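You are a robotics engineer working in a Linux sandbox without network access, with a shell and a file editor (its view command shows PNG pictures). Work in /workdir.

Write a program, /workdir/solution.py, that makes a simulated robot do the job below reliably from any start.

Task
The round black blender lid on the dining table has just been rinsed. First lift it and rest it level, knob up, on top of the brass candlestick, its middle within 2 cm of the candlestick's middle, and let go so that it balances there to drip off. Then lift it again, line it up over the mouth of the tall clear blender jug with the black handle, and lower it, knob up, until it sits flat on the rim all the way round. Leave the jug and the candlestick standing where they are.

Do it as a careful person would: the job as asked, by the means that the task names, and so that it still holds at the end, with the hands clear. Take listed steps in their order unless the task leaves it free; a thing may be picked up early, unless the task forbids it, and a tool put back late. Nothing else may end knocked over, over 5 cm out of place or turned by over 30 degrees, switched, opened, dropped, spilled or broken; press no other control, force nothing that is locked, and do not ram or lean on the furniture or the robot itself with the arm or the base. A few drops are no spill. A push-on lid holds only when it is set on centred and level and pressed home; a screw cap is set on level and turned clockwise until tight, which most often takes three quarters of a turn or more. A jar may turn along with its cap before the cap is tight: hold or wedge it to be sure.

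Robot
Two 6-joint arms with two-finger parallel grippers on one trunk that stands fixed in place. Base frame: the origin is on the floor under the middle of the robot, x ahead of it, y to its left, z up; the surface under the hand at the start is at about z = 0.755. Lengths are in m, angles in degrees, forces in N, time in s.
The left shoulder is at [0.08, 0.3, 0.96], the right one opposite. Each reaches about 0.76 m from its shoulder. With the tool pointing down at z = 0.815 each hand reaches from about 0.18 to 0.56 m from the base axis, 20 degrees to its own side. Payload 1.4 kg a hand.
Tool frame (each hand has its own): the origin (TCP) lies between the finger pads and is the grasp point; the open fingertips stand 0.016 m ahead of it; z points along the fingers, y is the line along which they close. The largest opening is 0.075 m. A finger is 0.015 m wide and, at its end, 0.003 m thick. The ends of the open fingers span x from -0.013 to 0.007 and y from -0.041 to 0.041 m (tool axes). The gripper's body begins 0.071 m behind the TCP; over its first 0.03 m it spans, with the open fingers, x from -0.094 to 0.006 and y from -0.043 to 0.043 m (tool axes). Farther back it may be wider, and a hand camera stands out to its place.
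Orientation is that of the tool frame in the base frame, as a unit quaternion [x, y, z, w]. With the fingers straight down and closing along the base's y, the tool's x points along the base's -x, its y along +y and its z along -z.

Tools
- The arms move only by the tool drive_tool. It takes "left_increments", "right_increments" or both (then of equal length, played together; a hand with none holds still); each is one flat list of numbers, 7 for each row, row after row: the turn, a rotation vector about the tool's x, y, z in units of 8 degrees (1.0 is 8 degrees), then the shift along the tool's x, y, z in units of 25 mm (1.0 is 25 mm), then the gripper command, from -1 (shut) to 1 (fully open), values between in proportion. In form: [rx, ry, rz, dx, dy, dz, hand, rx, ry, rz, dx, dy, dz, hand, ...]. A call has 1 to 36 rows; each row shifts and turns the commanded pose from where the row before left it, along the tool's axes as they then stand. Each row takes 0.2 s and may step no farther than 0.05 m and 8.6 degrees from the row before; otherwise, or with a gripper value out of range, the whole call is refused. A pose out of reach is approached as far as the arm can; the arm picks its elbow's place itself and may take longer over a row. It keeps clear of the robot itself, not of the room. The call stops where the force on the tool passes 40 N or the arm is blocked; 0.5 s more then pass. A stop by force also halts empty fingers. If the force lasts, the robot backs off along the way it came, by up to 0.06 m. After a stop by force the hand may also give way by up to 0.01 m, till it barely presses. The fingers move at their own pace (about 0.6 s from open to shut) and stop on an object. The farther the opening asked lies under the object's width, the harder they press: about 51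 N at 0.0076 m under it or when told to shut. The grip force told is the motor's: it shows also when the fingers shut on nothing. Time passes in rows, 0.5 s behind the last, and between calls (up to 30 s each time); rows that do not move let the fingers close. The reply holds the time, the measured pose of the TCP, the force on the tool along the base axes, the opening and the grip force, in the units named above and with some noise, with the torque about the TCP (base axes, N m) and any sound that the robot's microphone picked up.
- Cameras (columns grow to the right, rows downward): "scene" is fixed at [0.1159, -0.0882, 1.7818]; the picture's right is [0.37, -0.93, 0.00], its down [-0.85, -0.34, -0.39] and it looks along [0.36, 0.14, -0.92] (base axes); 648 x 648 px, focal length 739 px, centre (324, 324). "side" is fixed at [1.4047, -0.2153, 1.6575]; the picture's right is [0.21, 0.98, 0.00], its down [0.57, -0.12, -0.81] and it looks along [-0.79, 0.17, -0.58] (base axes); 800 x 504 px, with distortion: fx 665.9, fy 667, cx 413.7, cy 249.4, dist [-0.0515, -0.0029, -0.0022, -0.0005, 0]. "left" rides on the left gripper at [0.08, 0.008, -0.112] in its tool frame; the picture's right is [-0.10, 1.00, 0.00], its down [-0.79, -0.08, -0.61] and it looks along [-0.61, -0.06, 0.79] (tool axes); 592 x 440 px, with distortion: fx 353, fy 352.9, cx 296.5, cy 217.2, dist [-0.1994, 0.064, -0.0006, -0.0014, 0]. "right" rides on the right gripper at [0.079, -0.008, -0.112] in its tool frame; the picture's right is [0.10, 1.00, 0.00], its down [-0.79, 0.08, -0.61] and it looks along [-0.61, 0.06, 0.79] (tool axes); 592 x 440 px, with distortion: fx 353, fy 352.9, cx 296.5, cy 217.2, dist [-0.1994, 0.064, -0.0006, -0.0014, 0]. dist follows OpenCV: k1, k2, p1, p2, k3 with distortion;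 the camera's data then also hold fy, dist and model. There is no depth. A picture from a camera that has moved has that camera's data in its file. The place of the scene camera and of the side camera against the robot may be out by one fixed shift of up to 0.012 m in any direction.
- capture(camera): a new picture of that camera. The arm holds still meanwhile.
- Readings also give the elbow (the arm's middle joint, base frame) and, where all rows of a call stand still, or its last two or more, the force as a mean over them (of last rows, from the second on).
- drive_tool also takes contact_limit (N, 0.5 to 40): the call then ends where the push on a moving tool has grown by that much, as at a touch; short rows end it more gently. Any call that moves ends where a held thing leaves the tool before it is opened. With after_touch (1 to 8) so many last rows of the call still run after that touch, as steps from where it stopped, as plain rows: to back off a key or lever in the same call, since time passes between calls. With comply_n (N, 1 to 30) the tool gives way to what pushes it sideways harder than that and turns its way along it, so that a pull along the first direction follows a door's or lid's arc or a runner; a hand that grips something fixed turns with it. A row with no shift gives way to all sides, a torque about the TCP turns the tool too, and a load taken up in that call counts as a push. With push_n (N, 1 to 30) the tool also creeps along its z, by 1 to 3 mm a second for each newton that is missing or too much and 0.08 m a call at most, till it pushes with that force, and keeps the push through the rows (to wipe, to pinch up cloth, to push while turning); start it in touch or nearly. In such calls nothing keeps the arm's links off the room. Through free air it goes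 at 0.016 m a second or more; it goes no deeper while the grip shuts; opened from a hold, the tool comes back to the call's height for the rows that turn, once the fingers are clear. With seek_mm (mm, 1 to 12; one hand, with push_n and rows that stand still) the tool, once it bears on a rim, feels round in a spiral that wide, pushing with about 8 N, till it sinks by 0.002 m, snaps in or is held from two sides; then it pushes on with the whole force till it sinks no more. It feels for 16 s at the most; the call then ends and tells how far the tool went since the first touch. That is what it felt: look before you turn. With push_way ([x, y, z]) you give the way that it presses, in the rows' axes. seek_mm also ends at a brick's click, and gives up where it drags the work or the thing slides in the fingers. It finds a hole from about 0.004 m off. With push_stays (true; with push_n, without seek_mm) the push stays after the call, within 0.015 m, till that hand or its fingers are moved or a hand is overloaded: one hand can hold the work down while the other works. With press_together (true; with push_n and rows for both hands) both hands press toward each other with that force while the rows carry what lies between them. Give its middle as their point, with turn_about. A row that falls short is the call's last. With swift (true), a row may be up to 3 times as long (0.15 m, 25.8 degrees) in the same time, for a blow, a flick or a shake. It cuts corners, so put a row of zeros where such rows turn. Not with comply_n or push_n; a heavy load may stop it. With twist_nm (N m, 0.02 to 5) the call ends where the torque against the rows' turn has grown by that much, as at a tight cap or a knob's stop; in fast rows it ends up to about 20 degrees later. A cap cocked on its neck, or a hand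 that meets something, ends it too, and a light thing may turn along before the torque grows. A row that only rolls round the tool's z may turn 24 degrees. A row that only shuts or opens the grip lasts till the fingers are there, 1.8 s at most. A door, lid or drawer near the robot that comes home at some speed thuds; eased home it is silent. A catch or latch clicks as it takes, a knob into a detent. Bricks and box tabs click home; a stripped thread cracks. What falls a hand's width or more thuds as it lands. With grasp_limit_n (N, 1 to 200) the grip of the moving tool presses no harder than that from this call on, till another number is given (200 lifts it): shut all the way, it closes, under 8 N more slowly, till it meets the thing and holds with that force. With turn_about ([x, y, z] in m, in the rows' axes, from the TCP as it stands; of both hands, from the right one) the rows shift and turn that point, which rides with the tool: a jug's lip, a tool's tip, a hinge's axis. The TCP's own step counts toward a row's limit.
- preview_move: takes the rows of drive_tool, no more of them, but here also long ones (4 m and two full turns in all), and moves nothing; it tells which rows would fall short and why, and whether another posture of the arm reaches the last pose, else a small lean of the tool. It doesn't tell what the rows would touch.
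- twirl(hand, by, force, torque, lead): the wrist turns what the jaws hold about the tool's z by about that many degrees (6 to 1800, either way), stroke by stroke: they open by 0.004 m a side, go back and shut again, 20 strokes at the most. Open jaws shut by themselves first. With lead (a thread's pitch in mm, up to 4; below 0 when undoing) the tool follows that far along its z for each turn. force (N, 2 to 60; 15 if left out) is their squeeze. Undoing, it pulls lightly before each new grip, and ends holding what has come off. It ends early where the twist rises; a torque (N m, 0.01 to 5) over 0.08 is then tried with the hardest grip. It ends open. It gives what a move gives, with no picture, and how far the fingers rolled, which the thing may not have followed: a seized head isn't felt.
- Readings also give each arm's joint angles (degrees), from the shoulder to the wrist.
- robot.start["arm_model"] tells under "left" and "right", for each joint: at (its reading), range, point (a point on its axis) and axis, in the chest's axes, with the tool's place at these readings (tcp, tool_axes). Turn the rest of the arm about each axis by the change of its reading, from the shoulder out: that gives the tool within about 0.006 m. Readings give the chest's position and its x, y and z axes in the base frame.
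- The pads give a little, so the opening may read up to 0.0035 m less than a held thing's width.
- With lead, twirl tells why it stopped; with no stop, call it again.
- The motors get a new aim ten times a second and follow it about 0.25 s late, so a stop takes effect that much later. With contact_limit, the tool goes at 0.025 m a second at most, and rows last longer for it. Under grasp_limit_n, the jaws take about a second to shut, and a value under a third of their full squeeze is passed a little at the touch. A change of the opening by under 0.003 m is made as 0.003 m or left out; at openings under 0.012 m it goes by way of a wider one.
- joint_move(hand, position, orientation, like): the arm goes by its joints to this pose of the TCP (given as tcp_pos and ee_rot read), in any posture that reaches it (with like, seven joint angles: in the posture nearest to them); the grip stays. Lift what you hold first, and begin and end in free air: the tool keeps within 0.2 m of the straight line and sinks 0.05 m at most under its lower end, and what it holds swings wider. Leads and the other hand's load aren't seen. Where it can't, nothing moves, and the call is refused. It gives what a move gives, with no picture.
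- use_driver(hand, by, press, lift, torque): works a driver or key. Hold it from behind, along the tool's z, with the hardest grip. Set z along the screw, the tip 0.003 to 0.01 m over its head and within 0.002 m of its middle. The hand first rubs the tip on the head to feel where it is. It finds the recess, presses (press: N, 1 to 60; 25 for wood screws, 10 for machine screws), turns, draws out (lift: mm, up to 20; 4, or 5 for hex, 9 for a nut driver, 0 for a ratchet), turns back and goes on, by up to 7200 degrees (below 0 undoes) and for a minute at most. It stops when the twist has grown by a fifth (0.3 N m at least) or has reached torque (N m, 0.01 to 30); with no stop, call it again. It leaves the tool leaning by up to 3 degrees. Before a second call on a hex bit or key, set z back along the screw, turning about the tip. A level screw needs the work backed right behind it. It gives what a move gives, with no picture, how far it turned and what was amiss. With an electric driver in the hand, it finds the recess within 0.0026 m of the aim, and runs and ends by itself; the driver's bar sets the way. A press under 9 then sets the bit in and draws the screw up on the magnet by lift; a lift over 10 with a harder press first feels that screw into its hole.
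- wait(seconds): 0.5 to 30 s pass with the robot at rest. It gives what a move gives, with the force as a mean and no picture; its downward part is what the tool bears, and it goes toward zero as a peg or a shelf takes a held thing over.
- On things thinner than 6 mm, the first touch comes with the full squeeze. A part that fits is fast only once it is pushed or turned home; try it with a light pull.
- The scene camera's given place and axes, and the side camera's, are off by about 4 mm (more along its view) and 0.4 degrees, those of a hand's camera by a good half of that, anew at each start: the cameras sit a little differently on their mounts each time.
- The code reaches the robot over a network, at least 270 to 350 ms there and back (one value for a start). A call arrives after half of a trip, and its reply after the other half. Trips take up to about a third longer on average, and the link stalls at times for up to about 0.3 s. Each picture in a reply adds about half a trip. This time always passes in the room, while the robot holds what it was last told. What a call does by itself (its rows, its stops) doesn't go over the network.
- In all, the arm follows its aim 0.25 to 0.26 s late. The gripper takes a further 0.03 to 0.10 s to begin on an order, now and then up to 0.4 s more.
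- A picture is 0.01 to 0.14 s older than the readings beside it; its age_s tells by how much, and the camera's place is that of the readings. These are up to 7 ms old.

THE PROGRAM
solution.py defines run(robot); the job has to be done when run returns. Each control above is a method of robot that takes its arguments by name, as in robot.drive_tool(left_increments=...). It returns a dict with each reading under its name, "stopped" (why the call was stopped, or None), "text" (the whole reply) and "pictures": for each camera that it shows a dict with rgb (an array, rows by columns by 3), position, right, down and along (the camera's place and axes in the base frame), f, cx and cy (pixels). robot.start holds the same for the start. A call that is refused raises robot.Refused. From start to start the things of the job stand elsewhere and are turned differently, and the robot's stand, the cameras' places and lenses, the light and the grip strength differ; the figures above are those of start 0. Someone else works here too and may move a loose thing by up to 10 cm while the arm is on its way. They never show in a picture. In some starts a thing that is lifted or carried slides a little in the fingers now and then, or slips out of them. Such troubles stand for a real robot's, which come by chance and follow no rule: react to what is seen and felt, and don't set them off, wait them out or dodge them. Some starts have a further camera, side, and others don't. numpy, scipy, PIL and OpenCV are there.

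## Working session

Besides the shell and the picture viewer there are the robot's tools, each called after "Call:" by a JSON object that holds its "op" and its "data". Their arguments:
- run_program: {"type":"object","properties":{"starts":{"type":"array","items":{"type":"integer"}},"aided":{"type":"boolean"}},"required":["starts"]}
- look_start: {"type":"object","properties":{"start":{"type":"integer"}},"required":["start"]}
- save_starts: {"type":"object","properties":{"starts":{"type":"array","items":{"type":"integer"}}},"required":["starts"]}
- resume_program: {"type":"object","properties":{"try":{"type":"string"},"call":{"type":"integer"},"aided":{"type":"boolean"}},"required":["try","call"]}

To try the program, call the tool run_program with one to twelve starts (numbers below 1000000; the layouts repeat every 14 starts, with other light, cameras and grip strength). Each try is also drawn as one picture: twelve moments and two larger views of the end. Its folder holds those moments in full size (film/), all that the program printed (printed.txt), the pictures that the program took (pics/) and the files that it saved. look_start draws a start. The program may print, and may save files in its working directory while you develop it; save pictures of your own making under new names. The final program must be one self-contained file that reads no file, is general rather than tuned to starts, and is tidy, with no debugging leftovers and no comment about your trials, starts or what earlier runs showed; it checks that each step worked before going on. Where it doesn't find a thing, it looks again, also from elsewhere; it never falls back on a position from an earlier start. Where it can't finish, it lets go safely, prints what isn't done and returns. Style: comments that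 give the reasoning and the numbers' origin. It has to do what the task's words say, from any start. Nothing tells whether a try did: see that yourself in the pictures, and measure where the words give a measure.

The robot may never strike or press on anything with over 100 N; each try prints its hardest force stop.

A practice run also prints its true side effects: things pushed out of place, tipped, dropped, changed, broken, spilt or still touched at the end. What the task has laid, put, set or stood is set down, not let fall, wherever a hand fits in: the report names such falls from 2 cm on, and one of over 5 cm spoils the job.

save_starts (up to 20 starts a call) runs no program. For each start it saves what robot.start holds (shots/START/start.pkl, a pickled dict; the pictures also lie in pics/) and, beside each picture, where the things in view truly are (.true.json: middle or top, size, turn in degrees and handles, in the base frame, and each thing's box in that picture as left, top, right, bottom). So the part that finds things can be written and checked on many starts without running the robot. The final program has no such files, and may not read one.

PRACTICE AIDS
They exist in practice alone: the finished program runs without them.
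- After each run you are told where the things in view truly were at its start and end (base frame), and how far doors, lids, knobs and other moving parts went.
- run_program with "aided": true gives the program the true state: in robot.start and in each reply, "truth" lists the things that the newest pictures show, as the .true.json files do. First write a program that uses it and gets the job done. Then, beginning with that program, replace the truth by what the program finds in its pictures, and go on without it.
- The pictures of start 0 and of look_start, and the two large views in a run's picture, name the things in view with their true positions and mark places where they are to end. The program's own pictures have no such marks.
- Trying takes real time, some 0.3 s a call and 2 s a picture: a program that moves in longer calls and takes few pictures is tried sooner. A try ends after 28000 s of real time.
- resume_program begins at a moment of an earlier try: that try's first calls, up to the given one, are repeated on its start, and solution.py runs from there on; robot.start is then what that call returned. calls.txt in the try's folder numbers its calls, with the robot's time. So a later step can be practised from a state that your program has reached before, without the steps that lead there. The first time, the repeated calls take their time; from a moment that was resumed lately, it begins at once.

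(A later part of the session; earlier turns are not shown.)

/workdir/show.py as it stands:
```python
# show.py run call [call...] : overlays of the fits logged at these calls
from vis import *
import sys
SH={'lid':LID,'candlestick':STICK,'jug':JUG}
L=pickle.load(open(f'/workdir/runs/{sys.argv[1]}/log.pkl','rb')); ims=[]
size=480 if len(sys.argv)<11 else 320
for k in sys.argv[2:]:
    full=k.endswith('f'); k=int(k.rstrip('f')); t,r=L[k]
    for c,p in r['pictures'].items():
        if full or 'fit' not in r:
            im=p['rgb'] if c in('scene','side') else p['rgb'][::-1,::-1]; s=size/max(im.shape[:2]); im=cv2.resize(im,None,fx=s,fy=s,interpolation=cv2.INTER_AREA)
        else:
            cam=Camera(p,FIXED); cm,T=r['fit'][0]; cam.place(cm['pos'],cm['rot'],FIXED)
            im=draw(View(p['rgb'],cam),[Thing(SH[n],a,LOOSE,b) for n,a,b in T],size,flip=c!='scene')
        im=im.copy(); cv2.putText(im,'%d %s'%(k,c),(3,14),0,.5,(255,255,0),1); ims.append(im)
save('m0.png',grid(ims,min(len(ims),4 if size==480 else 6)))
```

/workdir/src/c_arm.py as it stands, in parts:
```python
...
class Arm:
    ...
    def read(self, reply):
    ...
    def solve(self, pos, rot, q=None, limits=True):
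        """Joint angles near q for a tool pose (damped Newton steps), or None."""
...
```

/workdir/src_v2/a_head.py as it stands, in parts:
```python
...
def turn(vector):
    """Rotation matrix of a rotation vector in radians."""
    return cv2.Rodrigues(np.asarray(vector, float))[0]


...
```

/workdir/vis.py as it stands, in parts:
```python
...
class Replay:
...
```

```bash
cd /workdir && sed -n 1,200p runs/009_start8/lines.txt | cut -c1-190 | awk '$1>=45'
```

```text
45 88s   step left err [-0.6, -0.5, -0.3] [0.1, 0.2, 0.2] F [-0.9, -0.2, 1.9]
46 88s own left 0.58 tcp [-5.8, -0.6, 42.6] th 53.4 roll 0.4 dev [-0.1, -0.1, -0.2] w 0.075 true [0.394, 0.086, 0.84] 0
50 94s own left 0.61 tcp [-7.1, -0.3, 41.3] th 53.5 roll -0.1 dev [0.8, -0.9, 1.3] w 0.0492 true [0.39, 0.088, 0.872] 1
50 94s PICKED shift [7.6, -6.0, 11.9]
52 100s   travel left err [0.6, -0.5, 2.7] [0.1, -0.6, -0.1] F [-9.7, 4.4, -5.7]
53 106s WATCH right [0.532, -0.109, 1.018] [64.0]
54 106s own left 0.64 tcp [-6.8, -0.3, 41.2] th 53.8 roll -0.0 dev [-0.5, 0.1, 0.1] w 0.0492 true [0.624, 0.079, 1.006] 1
56 106s gauge 0.46 0.54 [0.94] new 0.52 est [0.8, -1.4, 50.6] t1.2 [1.2, -0.0] dev [0.8, -1.4, 5.6] | err [-1.4, 0.7, 4.1] t 1
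57 112s   step left err [-0.2, 0.1, -7.6] [0.2, 1.3, 0.2] F [6.2, -3.5, 1.7]
59 112s gauge 0.54 0.61 [0.87]  est [-1.8, -0.4, 22.6] t1.2 [0.3, -1.2] dev [-0.6, -0.7, -0.1] | err [-2.0, 0.7, 5.1] t 1
60 115s   step left err [-1.9, -0.8, -2.0] [0.4, 0.1, -0.0] F [6.7, -3.0, 1.2]
62 115s gauge 0.53 0.61 [0.97]  est [-1.2, -1.3, 5.4] t0.3 [-0.2, -0.2] dev [0.8, -0.8, -0.6] | err [-1.4, -0.2, 4.9] t 1
63 119s   step left err [-0.2, 0.4, 2.8] [-0.2, -0.1, -0.1] F [4.2, -2.8, 0.6]
65 119s gauge 0.53 0.60 [0.96]  est [-0.4, 1.0, 10.8] t0.4 [-0.3, -0.3] dev [-0.2, 0.8, -0.0] | err [-1.5, 0.1, 4.3] t 1
66 122s   step left err [0.4, -1.1, 0.6] [-0.2, -0.3, -0.1] F [4.4, -2.2, 1.9]
68 122s gauge 0.49 0.60 [0.97]  est [2.3, 0.8, -4.2] t1.8 [-1.2, -1.3] dev [1.7, 2.0, -0.7] | err [0.2, 0.9, 3.3] t 1
69 125s   step left err [2.7, -0.3, 7.5] [-0.4, -1.5, 0.3] F [7.9, -1.5, 2.6]
71 125s gauge 0.58 0.57 [0.78]  est [4.0, -0.6, -6.1] t1.3 [-1.3, 0.3] dev [0.2, -0.0, 0.2] | err [-0.2, -0.5, 3.4] t 2
73 129s own left 0.62 tcp [-6.9, -0.5, 41.2] th 54.5 roll -0.2 dev [-0.4, 0.4, -0.1] w 0.0492 true [0.627, 0.081, 1.007] 3
75 129s gauge 0.52 0.53 [0.98]  est [8.3, 1.2, 47.0] t2.5 [-1.3, 2.2] dev [8.3, 1.2, 2.0] | err [3.1, 1.3, -0.5] t 3
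76 134s   step left err [-0.1, -0.0, -4.3] [0.0, 0.8, -0.1] F [7.3, -3.8, 2.6]
78 134s gauge 0.53 0.60 [0.92]  est [-5.6, -1.5, 27.2] t2.2 [0.1, -2.2] dev [-4.9, -1.4, 4.6] | err [-1.8, 0.6, 4.7] t 2
79 137s   step left err [-0.8, -1.0, -1.1] [0.2, -0.2, 0.0] F [4.8, -2.1, 1.3]
81 137s gauge 0.53 0.60 [1.04]  est [-0.6, -3.3, 6.6] t0.7 [-0.7, 0.2] dev [0.0, -2.4, -0.3] | err [-0.8, -0.2, 5.1] t 1
82 141s   step left err [0.4, -1.2, 2.4] [-0.1, -0.1, -0.1] F [3.5, -2.3, 0.6]
84 141s gauge 0.53 0.60 [1.0]  est [1.2, -1.0, 9.9] t0.8 [-0.8, 0.2] dev [0.7, 0.3, -0.6] | err [-1.0, 0.1, 4.4] t 1
85 144s   step left err [0.9, 0.9, -2.0] [0.1, 0.1, 0.2] F [7.9, -4.6, 1.5]
87 144s gauge 0.57 0.57 [1.07]  est [0.0, 0.2, -7.2] t0.2 [-0.2, 0.1] dev [-0.8, -0.8, -0.0] | err [-1.2, -0.7, 4.3] t 1
88 147s   step left err [3.1, -0.8, 6.3] [-0.6, -1.1, -0.1] F [2.8, -2.9, 3.8]
90 147s gauge 0.57 0.55 [1.09]  est [3.9, -1.2, -5.7] t1.1 [-1.0, 0.5] dev [0.0, -0.0, 1.8] | err [-1.3, -1.2, 4.8] t 2
92 151s own left 0.64 tcp [-6.8, -0.5, 41.0] th 55.0 roll -0.4 dev [-0.3, 0.2, 0.1] w 0.0492 true [0.627, 0.083, 1.002] 2
94 151s gauge 0.51 0.55 [0.74]  est [8.7, 2.1, 41.4] t2.4 [-0.6, 2.4] dev [8.7, 2.1, -3.6] | err [3.5, 0.2, -1.1] t 2
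95 156s   step left err [0.4, 0.3, -6.7] [0.2, 1.1, -0.1] F [5.9, -2.6, 1.0]
97 156s gauge 0.54 0.61 [0.95]  est [-3.6, 2.4, 19.7] t2.2 [0.0, -2.2] dev [-3.3, 2.0, 5.2] | err [-1.8, 0.5, 5.2] t 2
98 159s   step left err [-0.5, -1.0, 7.2] [0.2, -0.5, -0.1] F [1.7, -1.3, 1.4]
100 159s gauge 0.54 0.60 [0.93]  est [-0.9, -4.1, 15.5] t0.5 [-0.5, -0.0] dev [-0.7, -3.3, 0.1] | err [-1.1, -0.0, 5.0] t 1
101 162s   step left err [-1.1, 2.0, -7.9] [0.1, 0.8, 0.1] F [-1.7, 0.1, -0.8]
103 162s gauge 0.50 0.59 [0.98]  est [-1.7, 1.8, -0.7] t0.5 [0.2, -0.4] dev [-0.0, -0.2, -0.6] | err [-0.9, -0.1, 4.8] t 0
104 166s   step left err [-0.9, -0.4, 5.7] [0.0, -0.4, 0.0] F [2.8, -0.6, 1.1]
106 166s gauge 0.53 0.61 [1.01]  est [0.3, 2.3, 13.8] t0.2 [-0.2, -0.2] dev [0.8, 2.7, 0.1] | err [-0.9, -0.6, 4.3] t 1
107 170s   step left err [-0.3, 1.3, -0.6] [0.0, 0.1, 0.0] F [3.0, -1.2, 1.3]
109 170s gauge 0.51 0.59 [1.0]  est [0.3, 2.1, 7.5] t0.4 [-0.3, -0.2] dev [0.7, 0.8, 0.1] | err [-0.9, 0.2, 4.0] t 1
110 173s   step left err [0.4, -0.2, 1.4] [-0.1, -0.2, -0.2] F [2.9, -1.5, 2.3]
112 173s gauge 0.52 0.59 [0.98]  est [0.3, -0.4, 10.1] t0.5 [-0.5, -0.1] dev [-0.2, -0.1, 0.6] | err [-0.9, -0.3, 4.6] t 1
113 176s   step left err [1.2, -0.2, -1.8] [-0.1, -0.3, 0.1] F [1.5, -0.9, 1.8]
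115 176s gauge 0.57 0.59 [1.08]  est [0.9, -1.5, -6.4] t0.6 [-0.6, -0.0] dev [-0.5, -1.2, 0.3] | err [-1.3, -0.4, 5.1] t 1
116 179s   step left err [3.3, -0.8, 9.5] [-0.6, -1.3, -0.1] F [3.2, -2.2, 2.5]
118 179s gauge 0.56 0.57 [1.05]  est [4.0, -3.1, -4.6] t1.9 [-1.8, 0.6] dev [-0.3, -1.9, -0.3] | err [-0.2, -1.0, 4.9] t 3
120 184s own left 0.65 tcp [-7.0, -0.4, 41.1] th 55.3 roll -0.4 dev [-0.0, -0.0, -0.1] w 0.0492 true [0.628, 0.079, 1.001] 3
122 184s gauge 0.52 0.54 [0.79]  est [8.7, -1.4, 43.0] t2.0 [-2.0, 0.4] dev [8.7, -1.4, -2.0] | err [1.5, 0.7, 1.5] t 3
123 188s   step left err [0.1, -0.2, -6.7] [0.4, 1.1, 0.1] F [6.6, -2.5, 0.5]
125 188s gauge 0.54 0.60 [0.91]  est [-4.0, 0.8, 19.1] t1.1 [1.0, -0.5] dev [-3.3, 0.7, 3.0] | err [-1.1, -0.1, 4.6] t 0
126 192s   step left err [-1.0, 1.6, -2.3] [0.1, 0.1, 0.1] F [5.1, -2.6, 0.0]
128 192s gauge 0.52 0.60 [0.92]  est [-1.5, -0.4, 5.3] t0.2 [-0.1, 0.1] dev [-0.4, -2.1, -0.4] | err [-0.6, -0.3, 4.8] t 1
129 196s   step left err [0.8, -0.8, 7.4] [-0.4, -0.7, -0.0] F [2.2, -1.6, 1.8]
131 196s gauge 0.56 0.58 [1.05]  est [1.1, -1.7, 15.5] t0.8 [-0.6, 0.5] dev [-0.2, -0.7, -0.0] | err [-1.0, -0.6, 5.0] t 1
132 199s   step left err [-1.4, -1.1, -8.3] [0.3, 0.7, -0.1] F [6.6, -2.8, 1.4]
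134 199s gauge 0.49 0.59 [0.99]  est [-1.8, -0.2, -0.7] t0.4 [-0.0, -0.4] dev [0.1, 0.7, -0.3] | err [-1.0, -0.1, 4.8] t 1
135 203s   step left err [-0.5, -0.1, 4.0] [-0.1, -0.2, -0.1] F [4.4, -3.4, 1.8]
137 203s gauge 0.54 0.59 [1.01]  est [-0.6, -1.0, 12.7] t0.5 [-0.3, 0.4] dev [-0.2, -0.8, 0.7] | err [-0.7, -1.0, 5.2] t 1
138 206s   step left err [-0.1, -0.2, -1.7] [-0.0, -0.1, 0.3] F [-7.2, 1.9, -3.0]
140 206s gauge 0.52 0.59 [1.0]  est [0.3, -0.3, 7.1] t0.6 [-0.5, 0.4] dev [0.3, -0.1, 0.7] | err [-0.9, -0.2, 4.6] t 1
141 210s   step left err [0.6, 0.4, 2.1] [-0.0, -0.3, -0.0] F [2.8, -1.9, 0.9]
143 210s gauge 0.57 0.60 [1.1]  est [0.4, -0.4, -5.9] t0.7 [-0.4, 0.6] dev [-0.4, -0.8, -0.1] | err [-0.8, -1.4, 4.6] t 1
144 213s   step left err [3.4, -0.8, 9.0] [-0.5, -1.0, -0.1] F [2.5, -2.0, 3.1]
146 213s gauge 0.53 0.60 [0.92]  est [5.3, 0.2, -5.6] t1.6 [-1.5, 0.2] dev [1.3, 1.5, -0.9] | err [0.1, 0.3, 3.9] t 2
148 217s own left 0.65 tcp [-7.1, -0.4, 41.1] th 55.5 roll -0.4 dev [-0.1, 0.0, -0.0] w 0.0492 true [0.628, 0.083, 1.005] 3
150 217s gauge 0.50 0.55 [0.72]  est [10.5, 2.6, 45.2] t2.9 [-1.3, 2.6] dev [10.5, 2.6, 0.2] | err [4.3, 0.7, -0.3] t 3
151 222s   step left err [-0.2, -0.2, -6.9] [-0.1, 0.8, -0.3] F [9.1, -3.5, 2.7]
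153 222s gauge 0.54 0.61 [0.97]  est [-5.1, 1.2, 23.8] t1.6 [0.4, -1.5] dev [-4.3, 1.5, 5.6] | err [-1.3, 0.3, 6.3] t 1
154 226s   step left err [-0.6, -1.3, 6.3] [0.2, -0.6, -0.1] F [7.4, -3.7, 2.9]
156 226s gauge 0.54 0.59 [0.94]  est [-0.8, -3.9, 13.2] t0.7 [-0.7, -0.2] dev [-0.6, -2.7, -1.1] | err [-1.0, -0.8, 4.7] t 1
157 229s   step left err [0.2, -0.3, -2.7] [-0.1, 0.3, 0.0] F [4.5, -2.9, 0.9]
159 229s gauge 0.51 0.60 [1.0]  est [0.3, -0.6, 5.5] t0.7 [-0.7, 0.0] dev [0.3, -0.2, 0.2] | err [-0.9, -0.5, 5.0] t 1
160 232s   step left err [1.2, -0.2, 2.8] [-0.2, -0.5, 0.1] F [3.0, -0.6, 0.9]
162 232s gauge 0.57 0.62 [0.91]  est [0.9, -0.9, -5.8] t0.9 [-0.8, 0.3] dev [-0.7, -0.6, 0.8] | err [-1.3, -1.8, 4.7] t 1
163 235s   step left err [3.0, -1.1, 9.8] [-0.3, -1.2, 0.2] F [5.3, -2.3, 2.2]
165 235s gauge 0.54 0.60 [0.75]  est [4.8, -0.3, -4.8] t1.9 [-1.9, 0.0] dev [0.9, 1.0, -0.9] | err [-0.4, -0.3, 4.7] t 3
166 239s SETBACK the lid does not go home on the jug
167 246s   travel right err [0.7, 0.5, 1.0] [0.2, -0.2, 0.1] F [0.7, 0.4, 1.4]
170 254s   travel left err [1.8, -1.6, 0.7] [0.4, 0.3, 0.6] F [-0.2, -0.3, 0.3]
171 255s   step left err [-1.4, 0.8, 1.2] [-0.1, 0.2, -0.1] F [-1.1, -0.6, 1.4]
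172 256s   step left err [-0.4, 0.2, -1.8] [0.1, 0.2, -0.2] F [-0.7, -0.5, 1.0]
173 258s   step left err [1.0, -0.2, 2.5] [-0.3, -0.7, 0.1] F [0.9, 0.1, 3.5]
174 259s   step left err [0.2, -0.5, 0.2] [-0.0, -0.2, -0.1] F [0.2, -0.1, 1.6]
174 259s LAID
177 264s LET GO
178 270s   travel left err [-1.5, -0.3, -1.4] [-0.3, 0.0, -0.4] F [-0.7, -2.1, -1.7]
179 270s note lid 0.56 [0.391, 0.089, 0.84] err [-6.3, 3.8, 0.5] 
179 270s note jug 0.52 [0.615, 0.084, 0.755] err [-6.7, 3.3, -0.0] [168, 172]
179 270s SURVEY under candlestick
179 270s PLAN [0.39, 0.09, 0.84] [0.62, 0.08, 0.96] ('left', 56, -48, -21, -15, 0)
180 278s   travel left err [-1.4, 0.1, -1.5] [0.0, 0.6, 0.5] F [-1.0, 1.4, 0.9]
182 278s own left 0.55 tcp [-96.5, 6.8, 69.5] th 53.3 roll -4.7 dev [0.3, -2.9, 5.0] w 0.075 true [0.397, 0.085, 0.84] 0
183 283s   step left err [0.1, 1.0, 1.9] [-0.1, -0.1, -0.3] F [-3.9, 3.9, -0.2]
184 283s own left 0.56 tcp [-9.0, -0.0, 73.6] th 53.1 roll 0.7 dev [1.8, -2.0, 1.0] w 0.075 true [0.397, 0.085, 0.84] 0
185 285s   step left err [1.3, 1.0, -0.4] [0.2, -0.4, 0.4] F [-1.8, 1.2, -0.2]
186 285s own left 0.54 tcp [-5.1, 0.1, 52.6] th 53.3 roll 0.6 dev [0.5, 1.5, -0.3] w 0.075 true [0.397, 0.085, 0.84] 0
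187 287s   step left err [-0.3, -0.9, -0.1] [0.1, 0.1, -0.3] F [-0.9, 0.5, 2.4]
188 287s own left 0.56 tcp [-6.1, 0.1, 43.0] th 53.1 roll 0.5 dev [-0.3, -1.0, -0.4] w 0.075 true [0.397, 0.085, 0.84] 0
192 293s own left 0.59 tcp [-5.9, -0.5, 42.5] th 53.1 roll 0.6 dev [0.2, 0.5, 0.4] w 0.0496 true [0.394, 0.087, 0.874] 2
192 293s PICKED shift [6.6, -8.1, 11.6]
194 299s   travel left err [-1.6, -3.2, 4.1] [-0.3, -0.3, -0.4] F [4.5, -1.8, 1.2]
195 304s WATCH right [0.473, -0.068, 1.013] [64.0, 44.0]
196 304s own left 0.61 tcp [-5.8, -0.3, 42.5] th 53.5 roll 0.5 dev [-0.4, 0.1, -0.0] w 0.0496 true [0.621, 0.075, 1.007] 1
198 304s gauge 0.55 0.62 [0.72] new 0.52 est [-4.4, -5.7, 50.5] t1.7 [-1.2, -1.2] dev [-4.4, -5.7, 5.5] | err [-3.6, 0.4, 4.0] t 1
199 310s   step left err [0.2, 0.8, -13.3] [0.6, 1.6, 0.1] F [2.6, -1.4, -0.1]
201 310s gauge 0.56 0.62 [0.88]  est [-2.1, -0.5, 16.9] t1.7 [1.6, -0.4] dev [-1.2, -1.7, -0.0] | err [-4.3, -0.4, 3.4] t 3
202 313s   step left err [-0.2, 0.7, 1.9] [0.1, -0.1, -0.0] F [6.2, -3.2, 0.9]
204 313s gauge 0.58 0.60 [0.96]  est [-0.1, 0.4, 9.6] t0.2 [-0.1, -0.2] dev [0.1, -0.4, -0.3] | err [-4.2, -0.5, 4.1] t 1
205 316s   step left err [-2.2, 0.7, -0.5] [-0.0, -0.2, -0.0] F [7.7, -3.6, 1.4]
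207 316s gauge 0.53 0.59 [0.93]  est [-0.8, 2.0, -6.4] t1.3 [-1.0, -0.8] dev [1.3, 1.3, -0.5] | err [-2.9, 0.0, 3.1] t 1
208 319s   step left err [0.3, -0.4, 4.1] [0.0, -0.6, 0.2] F [1.5, -0.4, 1.1]
210 319s gauge 0.62 0.61 [0.8]  est [1.3, 1.0, -8.8] t1.0 [-1.0, -0.2] dev [0.5, 1.4, 1.0] | err [-3.9, 0.1, 3.7] t 0
213 327s LET GO
215 327s gauge 0.67 0.51 [0.76]  est [2.0, 1.2, -9.9] t1.2 [-1.1, -0.5] dev [2.0, 1.2, 2.1] | err [-3.2, 0.2, 2.6] t 0
216 334s   travel right err [2.8, -0.8, -0.1] [0.3, 0.1, 0.4] F [-2.4, 3.5, -3.0]
217 339s   travel left err [0.4, 0.5, 2.1] [0.4, -0.5, 0.1] F [-0.1, -1.7, -1.5]
218 339s note lid 0.54 [0.62, 0.087, 0.948] err [-7.4, 5.2, 0.5] 
218 339s note candlestick 0.64 [0.386, 0.089, 0.755] err [-6.9, 2.9, 0.0] 
218 339s SURVEY under jug
```

```bash
cd /workdir && awk '$1>=38 && $1<=80' runs/009_start6/lines.txt | cut -c1-190; echo; awk '$1>=8 && $1<=24' runs/009_start0/lines.txt | cut -c1-190
```

```text
38 76s   travel left err [3.1, -1.3, -1.5] [0.1, -0.3, -0.8] F [-1.0, -2.3, -2.6]
39 76s note lid 0.48 [0.426, 0.131, 0.84] err [-6.8, -0.7, 0.5] 
39 76s note jug 0.48 [0.575, -0.003, 0.755] err [-7.1, -4.4, 0.0] [352, 356]
39 76s SURVEY under candlestick
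39 76s PLAN [0.43, 0.13, 0.84] [0.58, -0.0, 0.96] ('right', 53, 48, 29, -1, -1)
40 83s   travel right err [0.5, 2.8, 4.8] [0.8, -0.5, -0.2] F [-0.8, -2.0, 0.0]
42 83s own right 0.66 tcp [-97.3, 6.2, 81.6] th 58.0 roll -4.9 dev [-3.1, -0.2, -7.8] w 0.075 true [0.433, 0.132, 0.84] 0
43 88s   step right err [-0.9, 1.0, 2.3] [0.1, -0.4, 0.3] F [-4.6, -4.1, -0.2]
44 88s own right 0.57 tcp [-8.6, -2.7, 74.0] th 58.2 roll -0.3 dev [-1.5, 4.8, 0.3] w 0.075 true [0.433, 0.132, 0.84] 0
45 90s   step right err [-1.7, -1.3, -0.9] [-0.3, 0.6, 0.1] F [-0.2, -0.3, 1.4]
46 90s own right 0.49 tcp [-10.0, -0.7, 53.5] th 59.7 roll 0.3 dev [-1.0, 0.6, -2.9] w 0.075 true [0.433, 0.132, 0.84] 0
47 92s   step right err [0.6, -0.6, -0.9] [0.1, 0.0, 0.1] F [-4.5, -3.0, -0.2]
48 92s own right 0.53 tcp [-5.4, -1.3, 50.5] th 59.7 roll 0.2 dev [-0.6, -0.2, 0.4] w 0.075 true [0.433, 0.132, 0.84] 0
49 94s   step right err [1.5, 0.0, 0.7] [0.4, -0.4, -0.5] F [-0.4, -2.6, 1.9]
50 94s own right 0.67 tcp [-2.9, -2.1, 40.3] th 58.9 roll -0.2 dev [-1.4, 0.1, 2.5] w 0.075 true [0.433, 0.132, 0.84] 0
51 97s   step right err [0.5, -1.4, -5.6] [-0.4, 0.1, -0.3] F [3.6, 2.7, -1.2]
52 97s own right 0.59 tcp [-8.0, -1.1, 47.0] th 59.7 roll -0.3 dev [1.0, 0.1, -1.0] w 0.075 true [0.433, 0.132, 0.84] 0
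53 99s   step right err [1.4, 2.2, 8.9] [0.8, -0.7, 0.2] F [-5.2, -7.3, 0.9]
54 99s own right 0.55 tcp [-4.3, -0.1, 51.9] th 60.9 roll -0.2 dev [-1.3, 0.7, -1.1] w 0.075 true [0.433, 0.132, 0.84] 0
55 101s   step right err [1.4, 2.1, 7.8] [0.7, -0.4, -0.0] F [0.4, -0.3, 2.4]
56 101s own right 0.60 tcp [-2.0, 0.6, 48.5] th 61.0 roll -0.5 dev [-1.7, -0.7, 1.1] w 0.075 true [0.433, 0.132, 0.84] 0
57 103s   step right err [0.1, 3.2, 0.5] [0.3, 0.2, 0.4] F [3.1, 2.9, -3.7]
58 103s own right 0.59 tcp [-4.5, 3.1, 51.4] th 61.6 roll 0.5 dev [1.2, -0.4, 0.4] w 0.075 true [0.433, 0.132, 0.84] 0
59 105s   step right err [-0.8, -0.1, 1.0] [0.2, -0.1, -0.2] F [5.1, 5.1, -0.9]
60 105s own right 0.59 tcp [-6.9, 3.0, 52.3] th 61.7 roll 0.3 dev [2.1, -1.5, -0.4] w 0.075 true [0.433, 0.132, 0.84] 0
60 105s SETBACK the fingers do not settle round the knob
62 110s LET GO
63 115s   travel right err [-2.7, 0.3, -2.1] [0.4, 0.1, -0.5] F [-0.6, 0.4, -2.3]
64 115s note lid 0.47 [0.426, 0.131, 0.84] err [-6.8, -0.7, 0.5] 
64 115s note jug 0.47 [0.575, -0.003, 0.755] err [-7.2, -4.4, 0.0] [352]
64 115s SURVEY under candlestick
64 115s PLAN [0.43, 0.13, 0.84] [0.58, -0.0, 0.96] ('right', 53, 48, 29, -1, -1)
65 123s   travel right err [-0.4, -0.6, 1.9] [0.2, -0.4, -0.3] F [-2.4, -3.6, 0.7]
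67 123s own right 0.67 tcp [-100.3, 5.0, 78.8] th 57.5 roll -5.3 dev [-2.6, -0.6, -7.9] w 0.075 true [0.433, 0.132, 0.84] 0
68 128s   step right err [-0.6, 1.7, 2.2] [0.2, -0.4, 0.7] F [-3.2, -3.1, -0.7]
69 128s own right 0.56 tcp [-7.9, -2.7, 73.8] th 57.8 roll -0.3 dev [-1.8, 5.0, 0.5] w 0.075 true [0.433, 0.132, 0.84] 0
70 131s   step right err [-1.7, -1.1, -0.3] [-0.3, 0.1, -0.0] F [-0.3, -3.3, 2.1]
71 131s own right 0.49 tcp [-9.5, -1.7, 53.6] th 58.4 roll 1.2 dev [-0.5, 1.3, -2.3] w 0.075 true [0.433, 0.132, 0.84] 0
72 133s   step right err [0.9, 0.1, -1.0] [0.3, 0.5, -0.3] F [-3.6, -4.9, -0.5]
73 133s own right 0.47 tcp [-3.0, -0.9, 51.7] th 58.7 roll -0.9 dev [-2.9, -0.9, -0.4] w 0.075 true [0.433, 0.132, 0.84] 0
74 135s   step right err [0.1, -1.2, -4.4] [-0.7, 0.2, 0.2] F [2.7, 3.1, -0.5]
75 135s own right 0.57 tcp [-8.0, 1.1, 45.8] th 58.6 roll -0.3 dev [2.6, -0.8, 1.2] w 0.075 true [0.433, 0.132, 0.84] 0
76 137s   step right err [1.2, 1.9, 6.8] [0.6, -0.6, 0.0] F [-3.5, -4.3, 1.0]
77 137s own right 0.54 tcp [-4.3, 0.9, 49.9] th 59.7 roll -0.3 dev [-0.5, -0.2, -1.1] w 0.075 true [0.433, 0.132, 0.84] 0
78 139s   step right err [0.5, 2.6, 5.0] [0.6, -0.6, 0.0] F [0.4, 1.2, 2.3]
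79 139s own right 0.59 tcp [-2.5, 0.7, 45.7] th 59.8 roll -0.7 dev [-1.6, -0.0, 1.2] w 0.075 true [0.433, 0.132, 0.84] 0
80 141s   step right err [-0.1, 1.4, -6.3] [-0.2, 0.4, 0.3] F [2.6, 2.6, -3.5]

8 22s own left 0.57 tcp [-7.1, 3.7, 72.2] th 46.3 roll 0.2 dev [-2.0, -3.8, 2.9] w 0.075 true [0.513, -0.194, 0.755] 0
9 24s   step left err [-1.3, 2.2, -2.2] [0.4, 0.5, -0.0] F [-5.3, 6.8, 2.1]
10 24s own left 0.55 tcp [-8.1, 0.9, 52.4] th 45.0 roll 0.3 dev [-0.5, -0.4, -0.6] w 0.075 true [0.513, -0.194, 0.755] 0
11 26s   step left err [0.2, -0.8, -1.2] [-0.1, -0.1, -0.1] F [-2.0, 1.5, -0.5]
12 26s own left 0.54 tcp [-5.8, -1.1, 42.2] th 44.9 roll 0.3 dev [0.9, 0.2, 0.3] w 0.075 true [0.513, -0.194, 0.755] 0
16 33s own left 0.26 tcp [1.7, -9.5, 63.5] th 48.0 roll -4.8 dev [3.5, 15.6, -21.3] w 0.0422 true [0.516, -0.183, 0.755] 0
16 33s SETBACK the lid slipped in the fingers
17 34s STOP stopped in row 1 (left hand): the held thing left the tool; the commanded pose is now the measured one
20 40s LET GO
21 47s   travel left err [0.9, 0.7, 1.4] [0.1, -0.1, -0.2] F [-1.6, -2.5, -2.5]
22 47s note lid 0.50 [0.504, -0.173, 0.755] err [-11.5, 10.4, 0.5] 
22 47s note candlestick 0.63 [0.448, 0.262, 0.755] err [-9.4, 11.5, 0.0] 
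22 47s note jug 0.59 [0.529, 0.067, 0.755] err [-11.0, 10.4, 0.0] [292, 296]
22 47s SURVEY under None
22 47s PLAN [0.5, -0.17, 0.76] [0.45, 0.26, 0.84] ('left', 56, -48, -24, -1, -19)
23 58s   travel left err [-1.5, 0.5, 3.5] [0.0, -0.2, 0.1] F [-2.0, 3.2, 1.6]
```

```bash
cd /workdir && export OMP_NUM_THREADS=1 && cat > t25.py <<'E'
from vis import *
import sys
def offsets(run):
    R=Replay(run); out=[]
    for i,(t,r) in enumerate(R.L):
        if not t.startswith('drive'): continue
        h='left' if 'left_increments' in r['kw'] else 'right'; a=R.arms[h]; pos,rot=a.aim; q0=a.q.copy(); qs=[]; q=a.q
        for row in np.reshape(r['kw'][h+'_increments'],(-1,7)):
            pos=pos+rot@row[3:6]*.025; rot=rot@turn(np.radians(8*row[:3])); q=a.solve(pos,rot,q,False) if q is not None else None
        a.read(r); a.aim=(a.pos,a.rot) if r['stopped'] else (pos,rot)
        if q is None or r['stopped']: continue
        out.append((i,h,a.width,np.degrees(a.q),np.degrees(a.q-q0),np.degrees(q-a.q)))
    return out
if __name__=='__main__':
    for i,h,w,q,d,o in offsets(sys.argv[1]):
        if h==sys.argv[2] and int(sys.argv[3])<=i<=int(sys.argv[4]): print(i,'%.3f'%w,'el %.0f'%q[2],' | '.join('%6.2f %5.2f'%x for x in zip(d,o)))
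E
python t25.py 009_start6 right 38 110; python t25.py 009_start8 left 40 166
```

```text
40 0.075 el 121  84.38  0.03 |  34.68  0.52 |  -3.09 -0.40 | -56.14 -0.46 |   0.34 -0.41 |   0.79 -0.39
43 0.075 el 96  -2.13 -0.45 |  18.49  0.81 | -24.55 -0.51 |   5.71  0.26 |  -4.45 -0.46 |   2.58  0.26
45 0.075 el 98   0.22 -0.10 |   2.51  0.92 |   1.29  0.41 |  -3.21 -1.09 |  -0.20 -0.00 |   0.45  0.22
47 0.075 el 97   0.04  0.06 |   1.03  0.84 |  -0.98 -0.64 |  -0.10 -0.21 |   0.05  0.38 |  -0.27 -0.07
49 0.075 el 98   0.14  0.07 |   0.76  0.90 |   1.29 -0.10 |  -2.65  0.10 |   0.51  0.00 |   0.34  0.07
51 0.075 el 98   0.19  0.07 |  -1.28 -0.52 |   0.33  0.05 |   1.31  0.18 |   0.48 -0.03 |   0.27  0.34
53 0.075 el 98   0.16  0.05 |   0.22  1.01 |  -0.50 -0.55 |  -0.74 -0.43 |  -0.01  0.09 |   0.00  0.42
55 0.075 el 99   0.00  0.08 |   0.25  0.86 |   0.95  0.46 |  -2.02 -0.58 |  -0.11  0.09 |   0.18  0.17
57 0.075 el 99  -0.14 -0.30 |  -0.64 -0.93 |   0.28  0.83 |   0.29 -0.73 |  -0.83  0.11 |   0.43  0.21
59 0.075 el 100  -0.17 -0.40 |  -0.53 -0.66 |   0.78  0.48 |  -0.43 -0.44 |   0.24 -0.10 |  -0.34 -0.44
61 0.075 el 98  -0.07 -0.33 |  -2.73 -0.75 |  -2.24 -0.73 |   4.98  0.55 |  -0.06 -0.04 |  -0.04 -0.40
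62 0.075 el 123  -1.22 -0.54 | -20.88 -0.77 |  25.00  0.96 |  -4.39 -0.48 |  -0.90 -0.35 |  -0.77 -0.43
63 0.075 el 125 -81.70 -0.06 | -32.07  0.26 |   2.11 -0.44 |  56.58  0.04 |   4.78  0.18 |  -3.06 -0.19
65 0.075 el 122  84.56  0.11 |  34.70  0.73 |  -3.16 -0.84 | -55.28 -0.24 |   0.65 -0.53 |  -0.07 -0.68
68 0.075 el 96  -2.18 -0.26 |  18.94  0.86 | -25.84 -0.82 |   6.48  0.59 |  -5.13 -0.07 |   2.63  0.22
70 0.075 el 98   0.39 -0.07 |   2.17  1.12 |   1.84 -0.19 |  -3.75 -0.27 |   0.27 -0.02 |   0.34  0.27
72 0.075 el 96   0.42  0.08 |   1.08  0.86 |  -1.20 -0.86 |   0.21  0.28 |   0.93  0.21 |  -0.17 -0.65
74 0.075 el 97  -0.19 -0.16 |  -0.06 -0.47 |   0.70  0.32 |   0.05 -0.79 |  -0.58 -0.07 |   0.22  0.19
76 0.075 el 96  -0.08 -0.21 |   0.27  0.88 |  -0.54 -0.38 |  -0.57 -0.69 |  -0.09 -0.08 |  -0.03 -0.18
78 0.075 el 98   0.07 -0.36 |   0.22  0.69 |   1.13  0.37 |  -2.21 -0.34 |   0.10 -0.27 |  -0.02 -0.26
80 0.075 el 98  -0.25 -0.19 |  -0.29 -1.45 |   0.33  0.64 |   0.37  0.05 |  -0.84  0.19 |   0.38  0.25
82 0.049 el 98  -0.00 -0.19 |  -0.01 -1.44 |  -0.02  0.66 |   0.10 -0.05 |   0.16  0.03 |   0.08  0.17
83 0.049 el 98   0.00 -0.19 |   0.00 -1.44 |   0.00  0.66 |   0.00 -0.05 |   0.00  0.03 |   0.00  0.17
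84 0.049 el 94   0.05 -0.25 |  -3.83 -1.43 |  -3.72 -0.37 |   8.49 -0.80 |   0.14  0.05 |   0.25 -0.00
87 0.049 el 59 -19.80 -0.19 |   3.35  0.11 | -35.48 -0.21 |  30.22 -1.20 |   0.72  0.09 |   0.44 -0.01
92 0.049 el 59   1.01  0.14 |   2.02 -0.95 |   0.36  1.17 |  -0.78 -2.31 |   0.79  0.21 |   0.34  0.18
95 0.049 el 66   0.11  0.26 |  -0.66 -0.97 |   7.17 -0.34 |  -6.01 -0.78 |  -0.06  0.45 |   0.05  0.27
98 0.049 el 64   0.01  0.20 |   0.28 -0.56 |  -2.32  0.80 |   1.61 -1.91 |  -0.03  0.44 |  -0.02  0.25
101 0.049 el 67  -0.06  0.18 |  -0.12 -0.55 |   2.58  0.40 |  -2.02 -1.86 |   0.14  0.24 |   0.04  0.15
104 0.049 el 70   0.06  0.14 |  -0.04  0.77 |   3.40 -0.36 |  -3.90 -1.01 |  -0.10  0.35 |  -0.05  0.22
107 0.049 el 71   0.09  0.13 |   0.04  0.29 |   1.32  0.35 |  -2.39 -0.75 |   0.21  0.05 |   0.03  0.15
110 0.075 el 71   0.01  0.11 |   0.05  0.23 |  -0.08  0.44 |  -0.25 -0.51 |  -0.04  0.09 |   0.01  0.14
41 0.075 el 139  10.77  0.16 |  16.94  0.61 | -14.51 -0.61 |  -5.52 -0.42 |  11.12  0.15 |   3.47 -0.01
43 0.075 el 141  -0.34 -0.18 |   3.25  0.75 |   1.92  0.32 |  -5.08 -0.54 |  -0.60 -0.19 |  -0.04  0.23
45 0.075 el 142  -0.21 -0.43 |   1.86  0.76 |   1.17  0.39 |  -2.82 -0.76 |   0.01 -0.58 |  -0.02 -0.42
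47 0.049 el 142  -0.00 -0.43 |   0.03  0.73 |   0.49 -0.09 |  -0.64 -0.12 |   0.09 -0.66 |  -0.08 -0.33
48 0.049 el 142   0.00 -0.43 |   0.00  0.72 |   0.00 -0.09 |   0.00 -0.13 |   0.00 -0.67 |   0.00 -0.33
49 0.049 el 137  -0.22  0.04 |  -5.50 -0.52 |  -5.02 -0.83 |  11.97 -0.66 |  -0.35  0.16 |  -0.05 -0.12
52 0.049 el 56  -5.76 -0.05 |  40.51  0.47 | -81.75 -0.88 |  38.15 -0.27 |  17.35  0.28 |  12.09  0.50
57 0.049 el 65   0.01  0.08 |  -1.78 -1.24 |   9.12  0.65 |  -7.17 -1.91 |   0.25  0.29 |   0.03 -0.28
60 0.049 el 70  -0.22 -0.26 |  -0.84 -1.00 |   5.48 -0.06 |  -5.18 -1.54 |  -0.59 -0.34 |   0.41  0.27
63 0.049 el 69  -0.31 -0.16 |  -0.01 -0.81 |  -1.11  0.19 |   0.99 -1.84 |  -0.44 -0.07 |  -0.07 -0.17
66 0.049 el 72   0.17  0.07 |   0.16  0.03 |   3.25  0.04 |  -3.73 -1.37 |   0.06  0.20 |   0.08  0.02
69 0.049 el 75   0.21  0.12 |  -0.81 -0.34 |   2.90  0.04 |  -3.63 -0.58 |   0.49 -0.10 |   0.12  0.21
72 0.049 el 63  -0.03  0.17 |  -0.02  0.49 | -12.16 -0.92 |  11.29 -0.60 |   0.23 -0.00 |   0.12  0.11
76 0.049 el 66   0.96  0.26 |   0.09 -0.82 |   3.38  0.35 |  -0.71 -1.82 |   1.37  0.31 |  -0.59 -0.45
79 0.049 el 72  -0.89 -0.27 |  -0.03 -0.70 |   5.29 -0.16 |  -6.20 -1.32 |  -1.63 -0.37 |   0.94  0.07
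82 0.049 el 71  -0.31 -0.35 |  -0.10 -0.77 |  -0.58  0.38 |   0.50 -1.62 |  -0.36 -0.34 |  -0.15 -0.39
85 0.049 el 75  -0.15 -0.24 |  -0.01 -1.03 |   3.77  0.45 |  -3.60 -1.59 |   0.01 -0.40 |  -0.00 -0.41
88 0.049 el 76  -0.08 -0.17 |   0.02  0.15 |   0.97  0.75 |  -2.21 -0.88 |  -0.20 -0.06 |   0.00 -0.33
91 0.049 el 65  -0.14 -0.13 |  -0.25  0.58 | -11.18 -1.33 |  10.76 -0.08 |  -0.01 -0.27 |  -0.10 -0.24
95 0.049 el 69   1.17  0.25 |  -0.16 -1.02 |   4.60  0.04 |  -2.02 -1.42 |   1.78  0.35 |  -0.95 -0.37
98 0.049 el 71  -0.42 -0.24 |  -0.06 -0.27 |   1.92  0.94 |  -3.05 -2.23 |  -1.36 -0.17 |   1.11  0.30
101 0.049 el 74  -0.70 -0.04 |  -0.05 -0.75 |   3.04 -0.13 |  -2.26 -1.35 |  -0.62  0.02 |  -0.13 -0.23
104 0.049 el 71   0.27  0.12 |   0.07 -0.17 |  -3.10  0.18 |   2.65 -1.72 |   0.36  0.07 |   0.01  0.10
107 0.049 el 73   0.14  0.25 |  -0.00  0.22 |   1.42 -0.17 |  -1.36 -1.59 |   0.13  0.17 |   0.10  0.28
110 0.049 el 72   0.21  0.30 |   0.08  0.27 |  -0.41 -0.10 |   0.11 -1.51 |   0.02  0.36 |   0.01  0.40
113 0.049 el 76  -0.03  0.22 |   0.13  0.51 |   3.89 -0.64 |  -4.37 -0.52 |   0.07  0.20 |   0.02  0.31
116 0.049 el 77  -0.23  0.10 |  -0.47  0.13 |   1.38  0.51 |  -2.39 -0.94 |  -0.30  0.26 |  -0.12  0.15
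119 0.049 el 66   0.04 -0.04 |   0.07  0.62 | -11.37 -0.99 |  10.89 -0.49 |   0.12 -0.06 |   0.03  0.06
123 0.049 el 69   0.15  0.22 |   0.19 -1.07 |   3.36  0.61 |  -0.36 -2.08 |  -0.02 -0.15 |   0.48  0.30
126 0.049 el 74  -0.20  0.02 |  -0.29 -0.74 |   4.22 -0.23 |  -4.88 -1.37 |  -0.07 -0.19 |  -0.03  0.23
129 0.049 el 72  -0.09 -0.00 |  -0.02  0.04 |  -1.68  0.40 |   0.90 -1.50 |  -0.14 -0.14 |   0.02 -0.08
132 0.049 el 75   0.03 -0.17 |  -0.00 -0.66 |   3.02 -0.29 |  -2.22 -1.21 |  -0.07 -0.20 |  -0.10 -0.14
135 0.049 el 72  -0.10 -0.17 |   0.02 -0.08 |  -2.72 -0.05 |   2.43 -1.49 |  -0.16 -0.13 |  -0.04 -0.16
138 0.049 el 74  -0.04 -0.27 |   0.00  0.19 |   1.53 -0.57 |  -1.63 -0.92 |   0.19 -0.44 |   0.10 -0.33
141 0.049 el 77  -0.08 -0.21 |   0.02  0.36 |   3.09 -0.43 |  -3.36 -0.91 |  -0.04 -0.41 |  -0.09 -0.26
144 0.049 el 78  -0.15 -0.15 |   0.01  0.33 |   0.61  0.56 |  -1.75 -0.99 |  -0.28 -0.19 |  -0.01 -0.34
147 0.049 el 65  -0.20 -0.08 |  -0.13  0.48 | -12.06 -1.05 |  11.68 -0.44 |  -0.06 -0.37 |  -0.09 -0.25
151 0.049 el 70   1.26  0.38 |  -0.14 -0.78 |   4.19 -0.44 |  -1.14 -1.04 |   1.54  0.55 |  -0.83 -0.32
154 0.049 el 73  -0.30 -0.17 |   0.05  0.05 |   3.07  0.10 |  -4.48 -1.48 |  -0.81 -0.08 |   0.50  0.39
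157 0.049 el 74  -0.49 -0.15 |   0.08 -0.47 |   1.51  0.04 |  -1.37 -1.40 |  -0.49  0.01 |  -0.05 -0.20
160 0.049 el 77  -0.05 -0.15 |   0.03  0.20 |   3.11  0.17 |  -3.66 -1.10 |   0.06 -0.10 |  -0.02 -0.21
163 0.049 el 78   0.01 -0.22 |  -0.29 -0.20 |   1.04  0.98 |  -2.03 -1.29 |   0.24 -0.29 |  -0.03 -0.20
166 0.049 el 68  -0.14 -0.01 |  -0.23  0.31 | -10.60 -1.52 |  10.41  0.10 |  -0.19  0.20 |  -0.09 -0.11
```

```bash
cd /workdir && export OMP_NUM_THREADS=1 && sed -i 's/size=480 if len(sys.argv)<11 else 320/size=620 if len(sys.argv)<6 else 480 if len(sys.argv)<11 else 320/' show.py && python show.py 009_start8 55 70 74
```

```text
(no output)
```

View /workdir/m0.png

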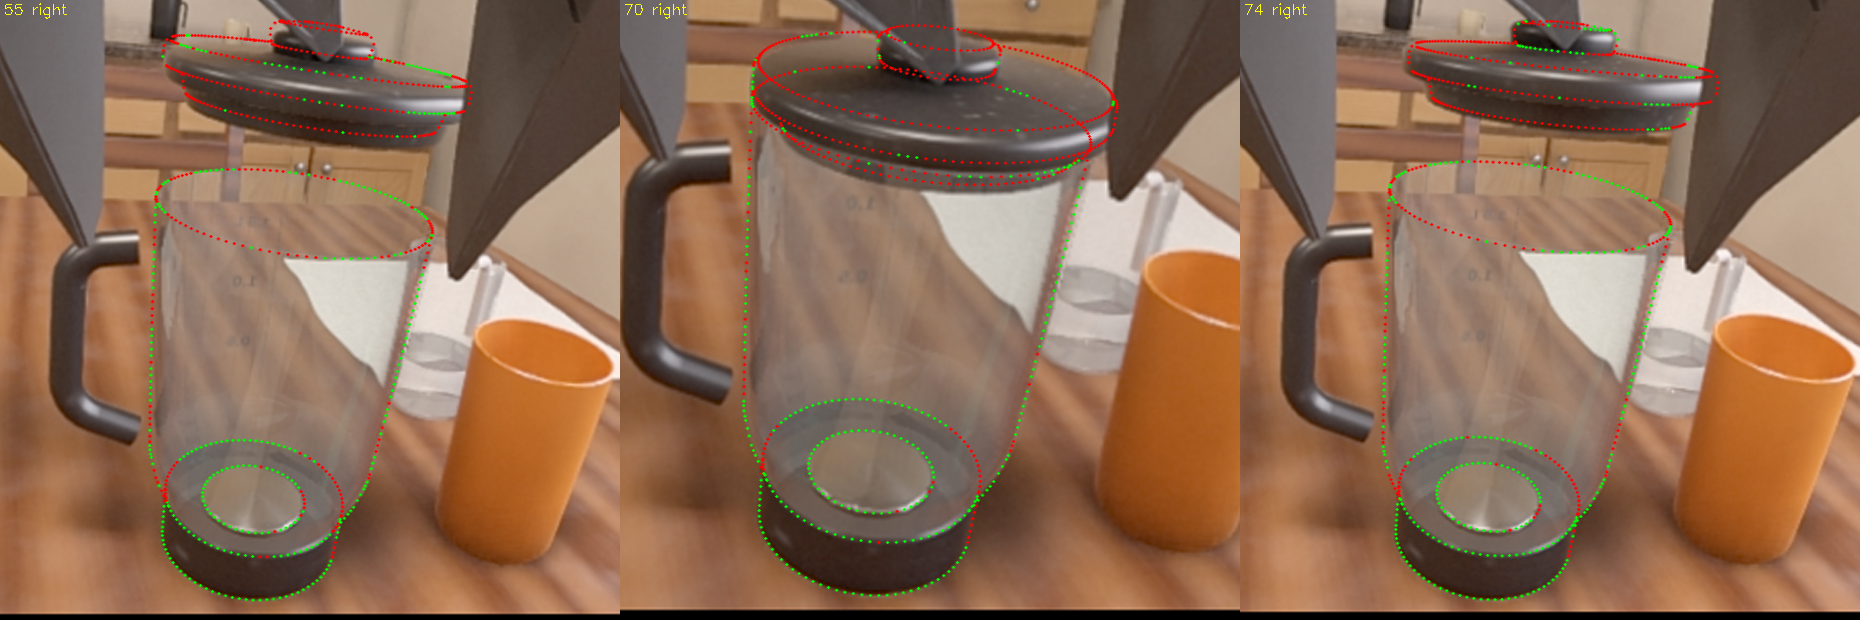

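```bash
cd /workdir && cat runs/009_start8/calls.txt | sed -n 50,60p; cat > solution.py <<'E'
import numpy as np
from scipy.spatial.transform import Rotation
def run(robot):
    r=robot.drive_tool(left_increments=[0,0,0,0,0,0,-1])
    R=Rotation.from_quat(r['left_ee_rot']).as_matrix(); up=R.T@np.array([0,0,1.])
    def rows(d,n,ease):
        s=np.arange(n+1)/n
        if ease==1: s=(1-np.cos(np.pi*s))/2
        if ease==2: s=1-(1-s)**3
        return [x for k in np.diff(s) for x in [0,0,0,*map(float,up*d*k/25),-1]]
    robot.drive_tool(left_increments=rows(10,3,0))
    p0=None
    for d in (30,20,12):
        for n,e in ((1,0),(2,0),(2,1),(3,1),(4,1),(6,1),(10,1),(6,2),(12,2),(20,0)):
            a=robot.drive_tool(left_increments=rows(d,3,1)); b=robot.drive_tool(left_increments=rows(-d,n,e)); c=robot.wait(seconds=1)
            P=lambda r:np.array(r['left_tcp_pos'])*1000
            if p0 is None: p0=P(b)
            print(d,n,e,'top',(P(a)-p0).round(1),'end',(P(b)-p0).round(1),'creep',(P(c)-P(b)).round(1),b['left_joint angles'])
E
```

```text
50 93.9 s capture
51 94.8 s capture
52 99.8 s drive_tool
53 106.3 s drive_tool
54 106.6 s capture
55 107.5 s capture
56 108.8 s capture
57 111.7 s drive_tool
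58 112.0 s capture
59 112.6 s capture
60 115.1 s drive_tool
```

Call:
{"op": "resume_program", "data": {"try": "runs/009_start8", "call": 53, "aided": true}}

```text
start 8: the program ran to its end; ended at 272 s after 92 calls; force stops 0; side effects: blender lid is still touched; picture: runs/010_start8/film.png
truly, at the start (base frame, m): blender lid middle [0.526, -0.226, 0.774], turned -102.0 degrees; brass candlestick middle [0.393, 0.086, 0.797], turned 155.0 degrees; blender jug middle [0.598, 0.084, 0.858], turned 173.0 degrees; sparkling water jug middle [0.837, 0.21, 0.82], turned 30.0 degrees
truly, at the end (base frame, m): blender lid middle [0.625, 0.08, 1.024], turned -34.0 degrees; brass candlestick middle [0.393, 0.086, 0.797], turned 155.0 degrees; blender jug middle [0.598, 0.084, 0.858], turned 173.0 degrees; juice jug middle [0.797, 0.06, 0.82], turned 30.0 degrees; sparkling water jug middle [0.837, 0.21, 0.82], turned 30.0 degrees
  0.5  7.1] creep [0. 0. 0.] [22.8, 38.0, 0.0, 51.1, 36.1, 93.2, -1.8]
30 12 2 top [-1.4  0.5 47.7] end [0.7 0.1 7.3] creep [0. 0. 0.] [22.8, 38.5, 0.0, 50.2, 36.6, 93.2, -1.8]
30 20 0 top [ 0.2  0.8 50. ] end [-0.4  1.   7.2] creep [0. 0. 0.] [22.7, 37.9, 0.0, 51.2, 36.1, 93.2, -1.8]
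20 1 0 top [-1.9  1.4 43.9] end [-1.8  1.   0.6] creep [0.5 0.7 0.6] [22.8, 38.0, 0.0, 51.9, 36.1, 93.2, -1.7]
20 2 0 top [-2.1  1.6 43.3] end [-1.7  1.6  1.7] creep [ 0.  -0.1 -0.2] [22.7, 37.7, 0.0, 52.4, 35.6, 93.2, -1.7]
20 2 1 top [-2.1  2.9 43.5] end [ 0.1  1.  -1.2] creep [ 0.   0.  -0.1] [22.7, 38.4, 0.0, 51.6, 35.9, 93.2, -1.7]
20 3 1 top [-1.2  2.  43.6] end [-0.8  1.6  5.3] creep [0.2 0.2 0.1] [22.7, 37.8, 0.0, 51.6, 35.9, 93.2, -1.7]
20 4 1 top [-1.5  1.5 40.9] end [0.6 0.  3.6] creep [0.2 0.7 0.5] [22.8, 38.6, 0.0, 50.6, 36.3, 93.2, -1.7]
20 6 1 top [-1.3  0.7 44.1] end [0.3 0.8 6.1] creep [ 0.  -0.1 -0.6] [22.7, 38.1, 0.0, 51.0, 36.0, 93.2, -1.7]
20 10 1 top [-1.7  1.4 42.3] end [0.7 0.6 5.1] creep [0. 0. 0.] [22.7, 38.1, 0.0, 51.2, 35.8, 93.2, -1.7]
20 6 2 top [-1.2  0.7 42. ] end [0.4 1.1 5.3] creep [-0.1  0.  -0.1] [22.7, 38.3, 0.0, 50.9, 36.1, 93.2, -1.7]
20 12 2 top [-0.7  1.6 42.1] end [0.6 0.5 6. ] creep [0. 0. 0.] [22.7, 38.3, 0.0, 50.7, 36.2, 93.2, -1.7]
20 20 0 top [-2.   1.2 42.7] end [-0.6  0.4  7.5] creep [0.2 0.2 0.2] [22.8, 38.1, 0.0, 50.7, 36.4, 93.2, -1.7]
12 1 0 top [-0.8  1.3 26.8] end [-0.4  0.8  7.6] creep [ 0.   0.  -0.2] [22.7, 37.8, 0.0, 51.2, 36.0, 93.2, -1.7]
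12 2 0 top [-1.2  1.3 33.7] end [-0.6  1.5 11.1] creep [ 0.  -0.1 -0.2] [22.7, 37.8, 0.0, 50.5, 36.5, 93.1, -1.7]
12 2 1 top [-0.9  0.8 36.2] end [0.  1.3 9.7] creep [-0.3 -0.7 -1.6] [22.7, 37.9, 0.0, 50.7, 36.3, 93.2, -1.7]
12 3 1 top [-1.1  1.2 32.1] end [-0.4 -0.1  8.8] creep [-0.1  0.4 -0.4] [22.8, 37.9, 0.0, 50.9, 36.1, 93.2, -1.7]
12 4 1 top [-1.3  0.5 33.4] end [-0.8  1.1 11.3] creep [0. 0. 0.] [22.7, 37.9, 0.0, 50.3, 36.7, 93.2, -1.7]
12 6 1 top [-1.2  0.5 31.4] end [0.1 0.8 9.8] creep [-0.1  0.1 -0.1] [22.7, 38.0, 0.0, 50.5, 36.3, 93.2, -1.7]
12 10 1 top [-0.6  1.4 33.7] end [ 0.   0.3 10.7] creep [0. 0. 0.] [22.7, 38.0, 0.0, 50.4, 36.4, 93.2, -1.7]
12 6 2 top [-0.4  1.1 32.4] end [ 0.6  0.7 12.9] creep [ 0.   0.  -0.1] [22.7, 38.2, 0.0, 49.7, 36.7, 93.2, -1.7]
12 12 2 top [-0.3  1.6 34.8] end [0.4 0.8 8.2] creep [0.  0.  0.1] [22.7, 38.2, 0.0, 50.5, 36.3, 93.2, -1.7]
12 20 0 top [-0.7  1.4 32.1] end [0.1 1.6 8.6] creep [0. 0. 0.] [22.6, 38.0, 0.0, 50.7, 36.3, 93.1, -1.7]
```

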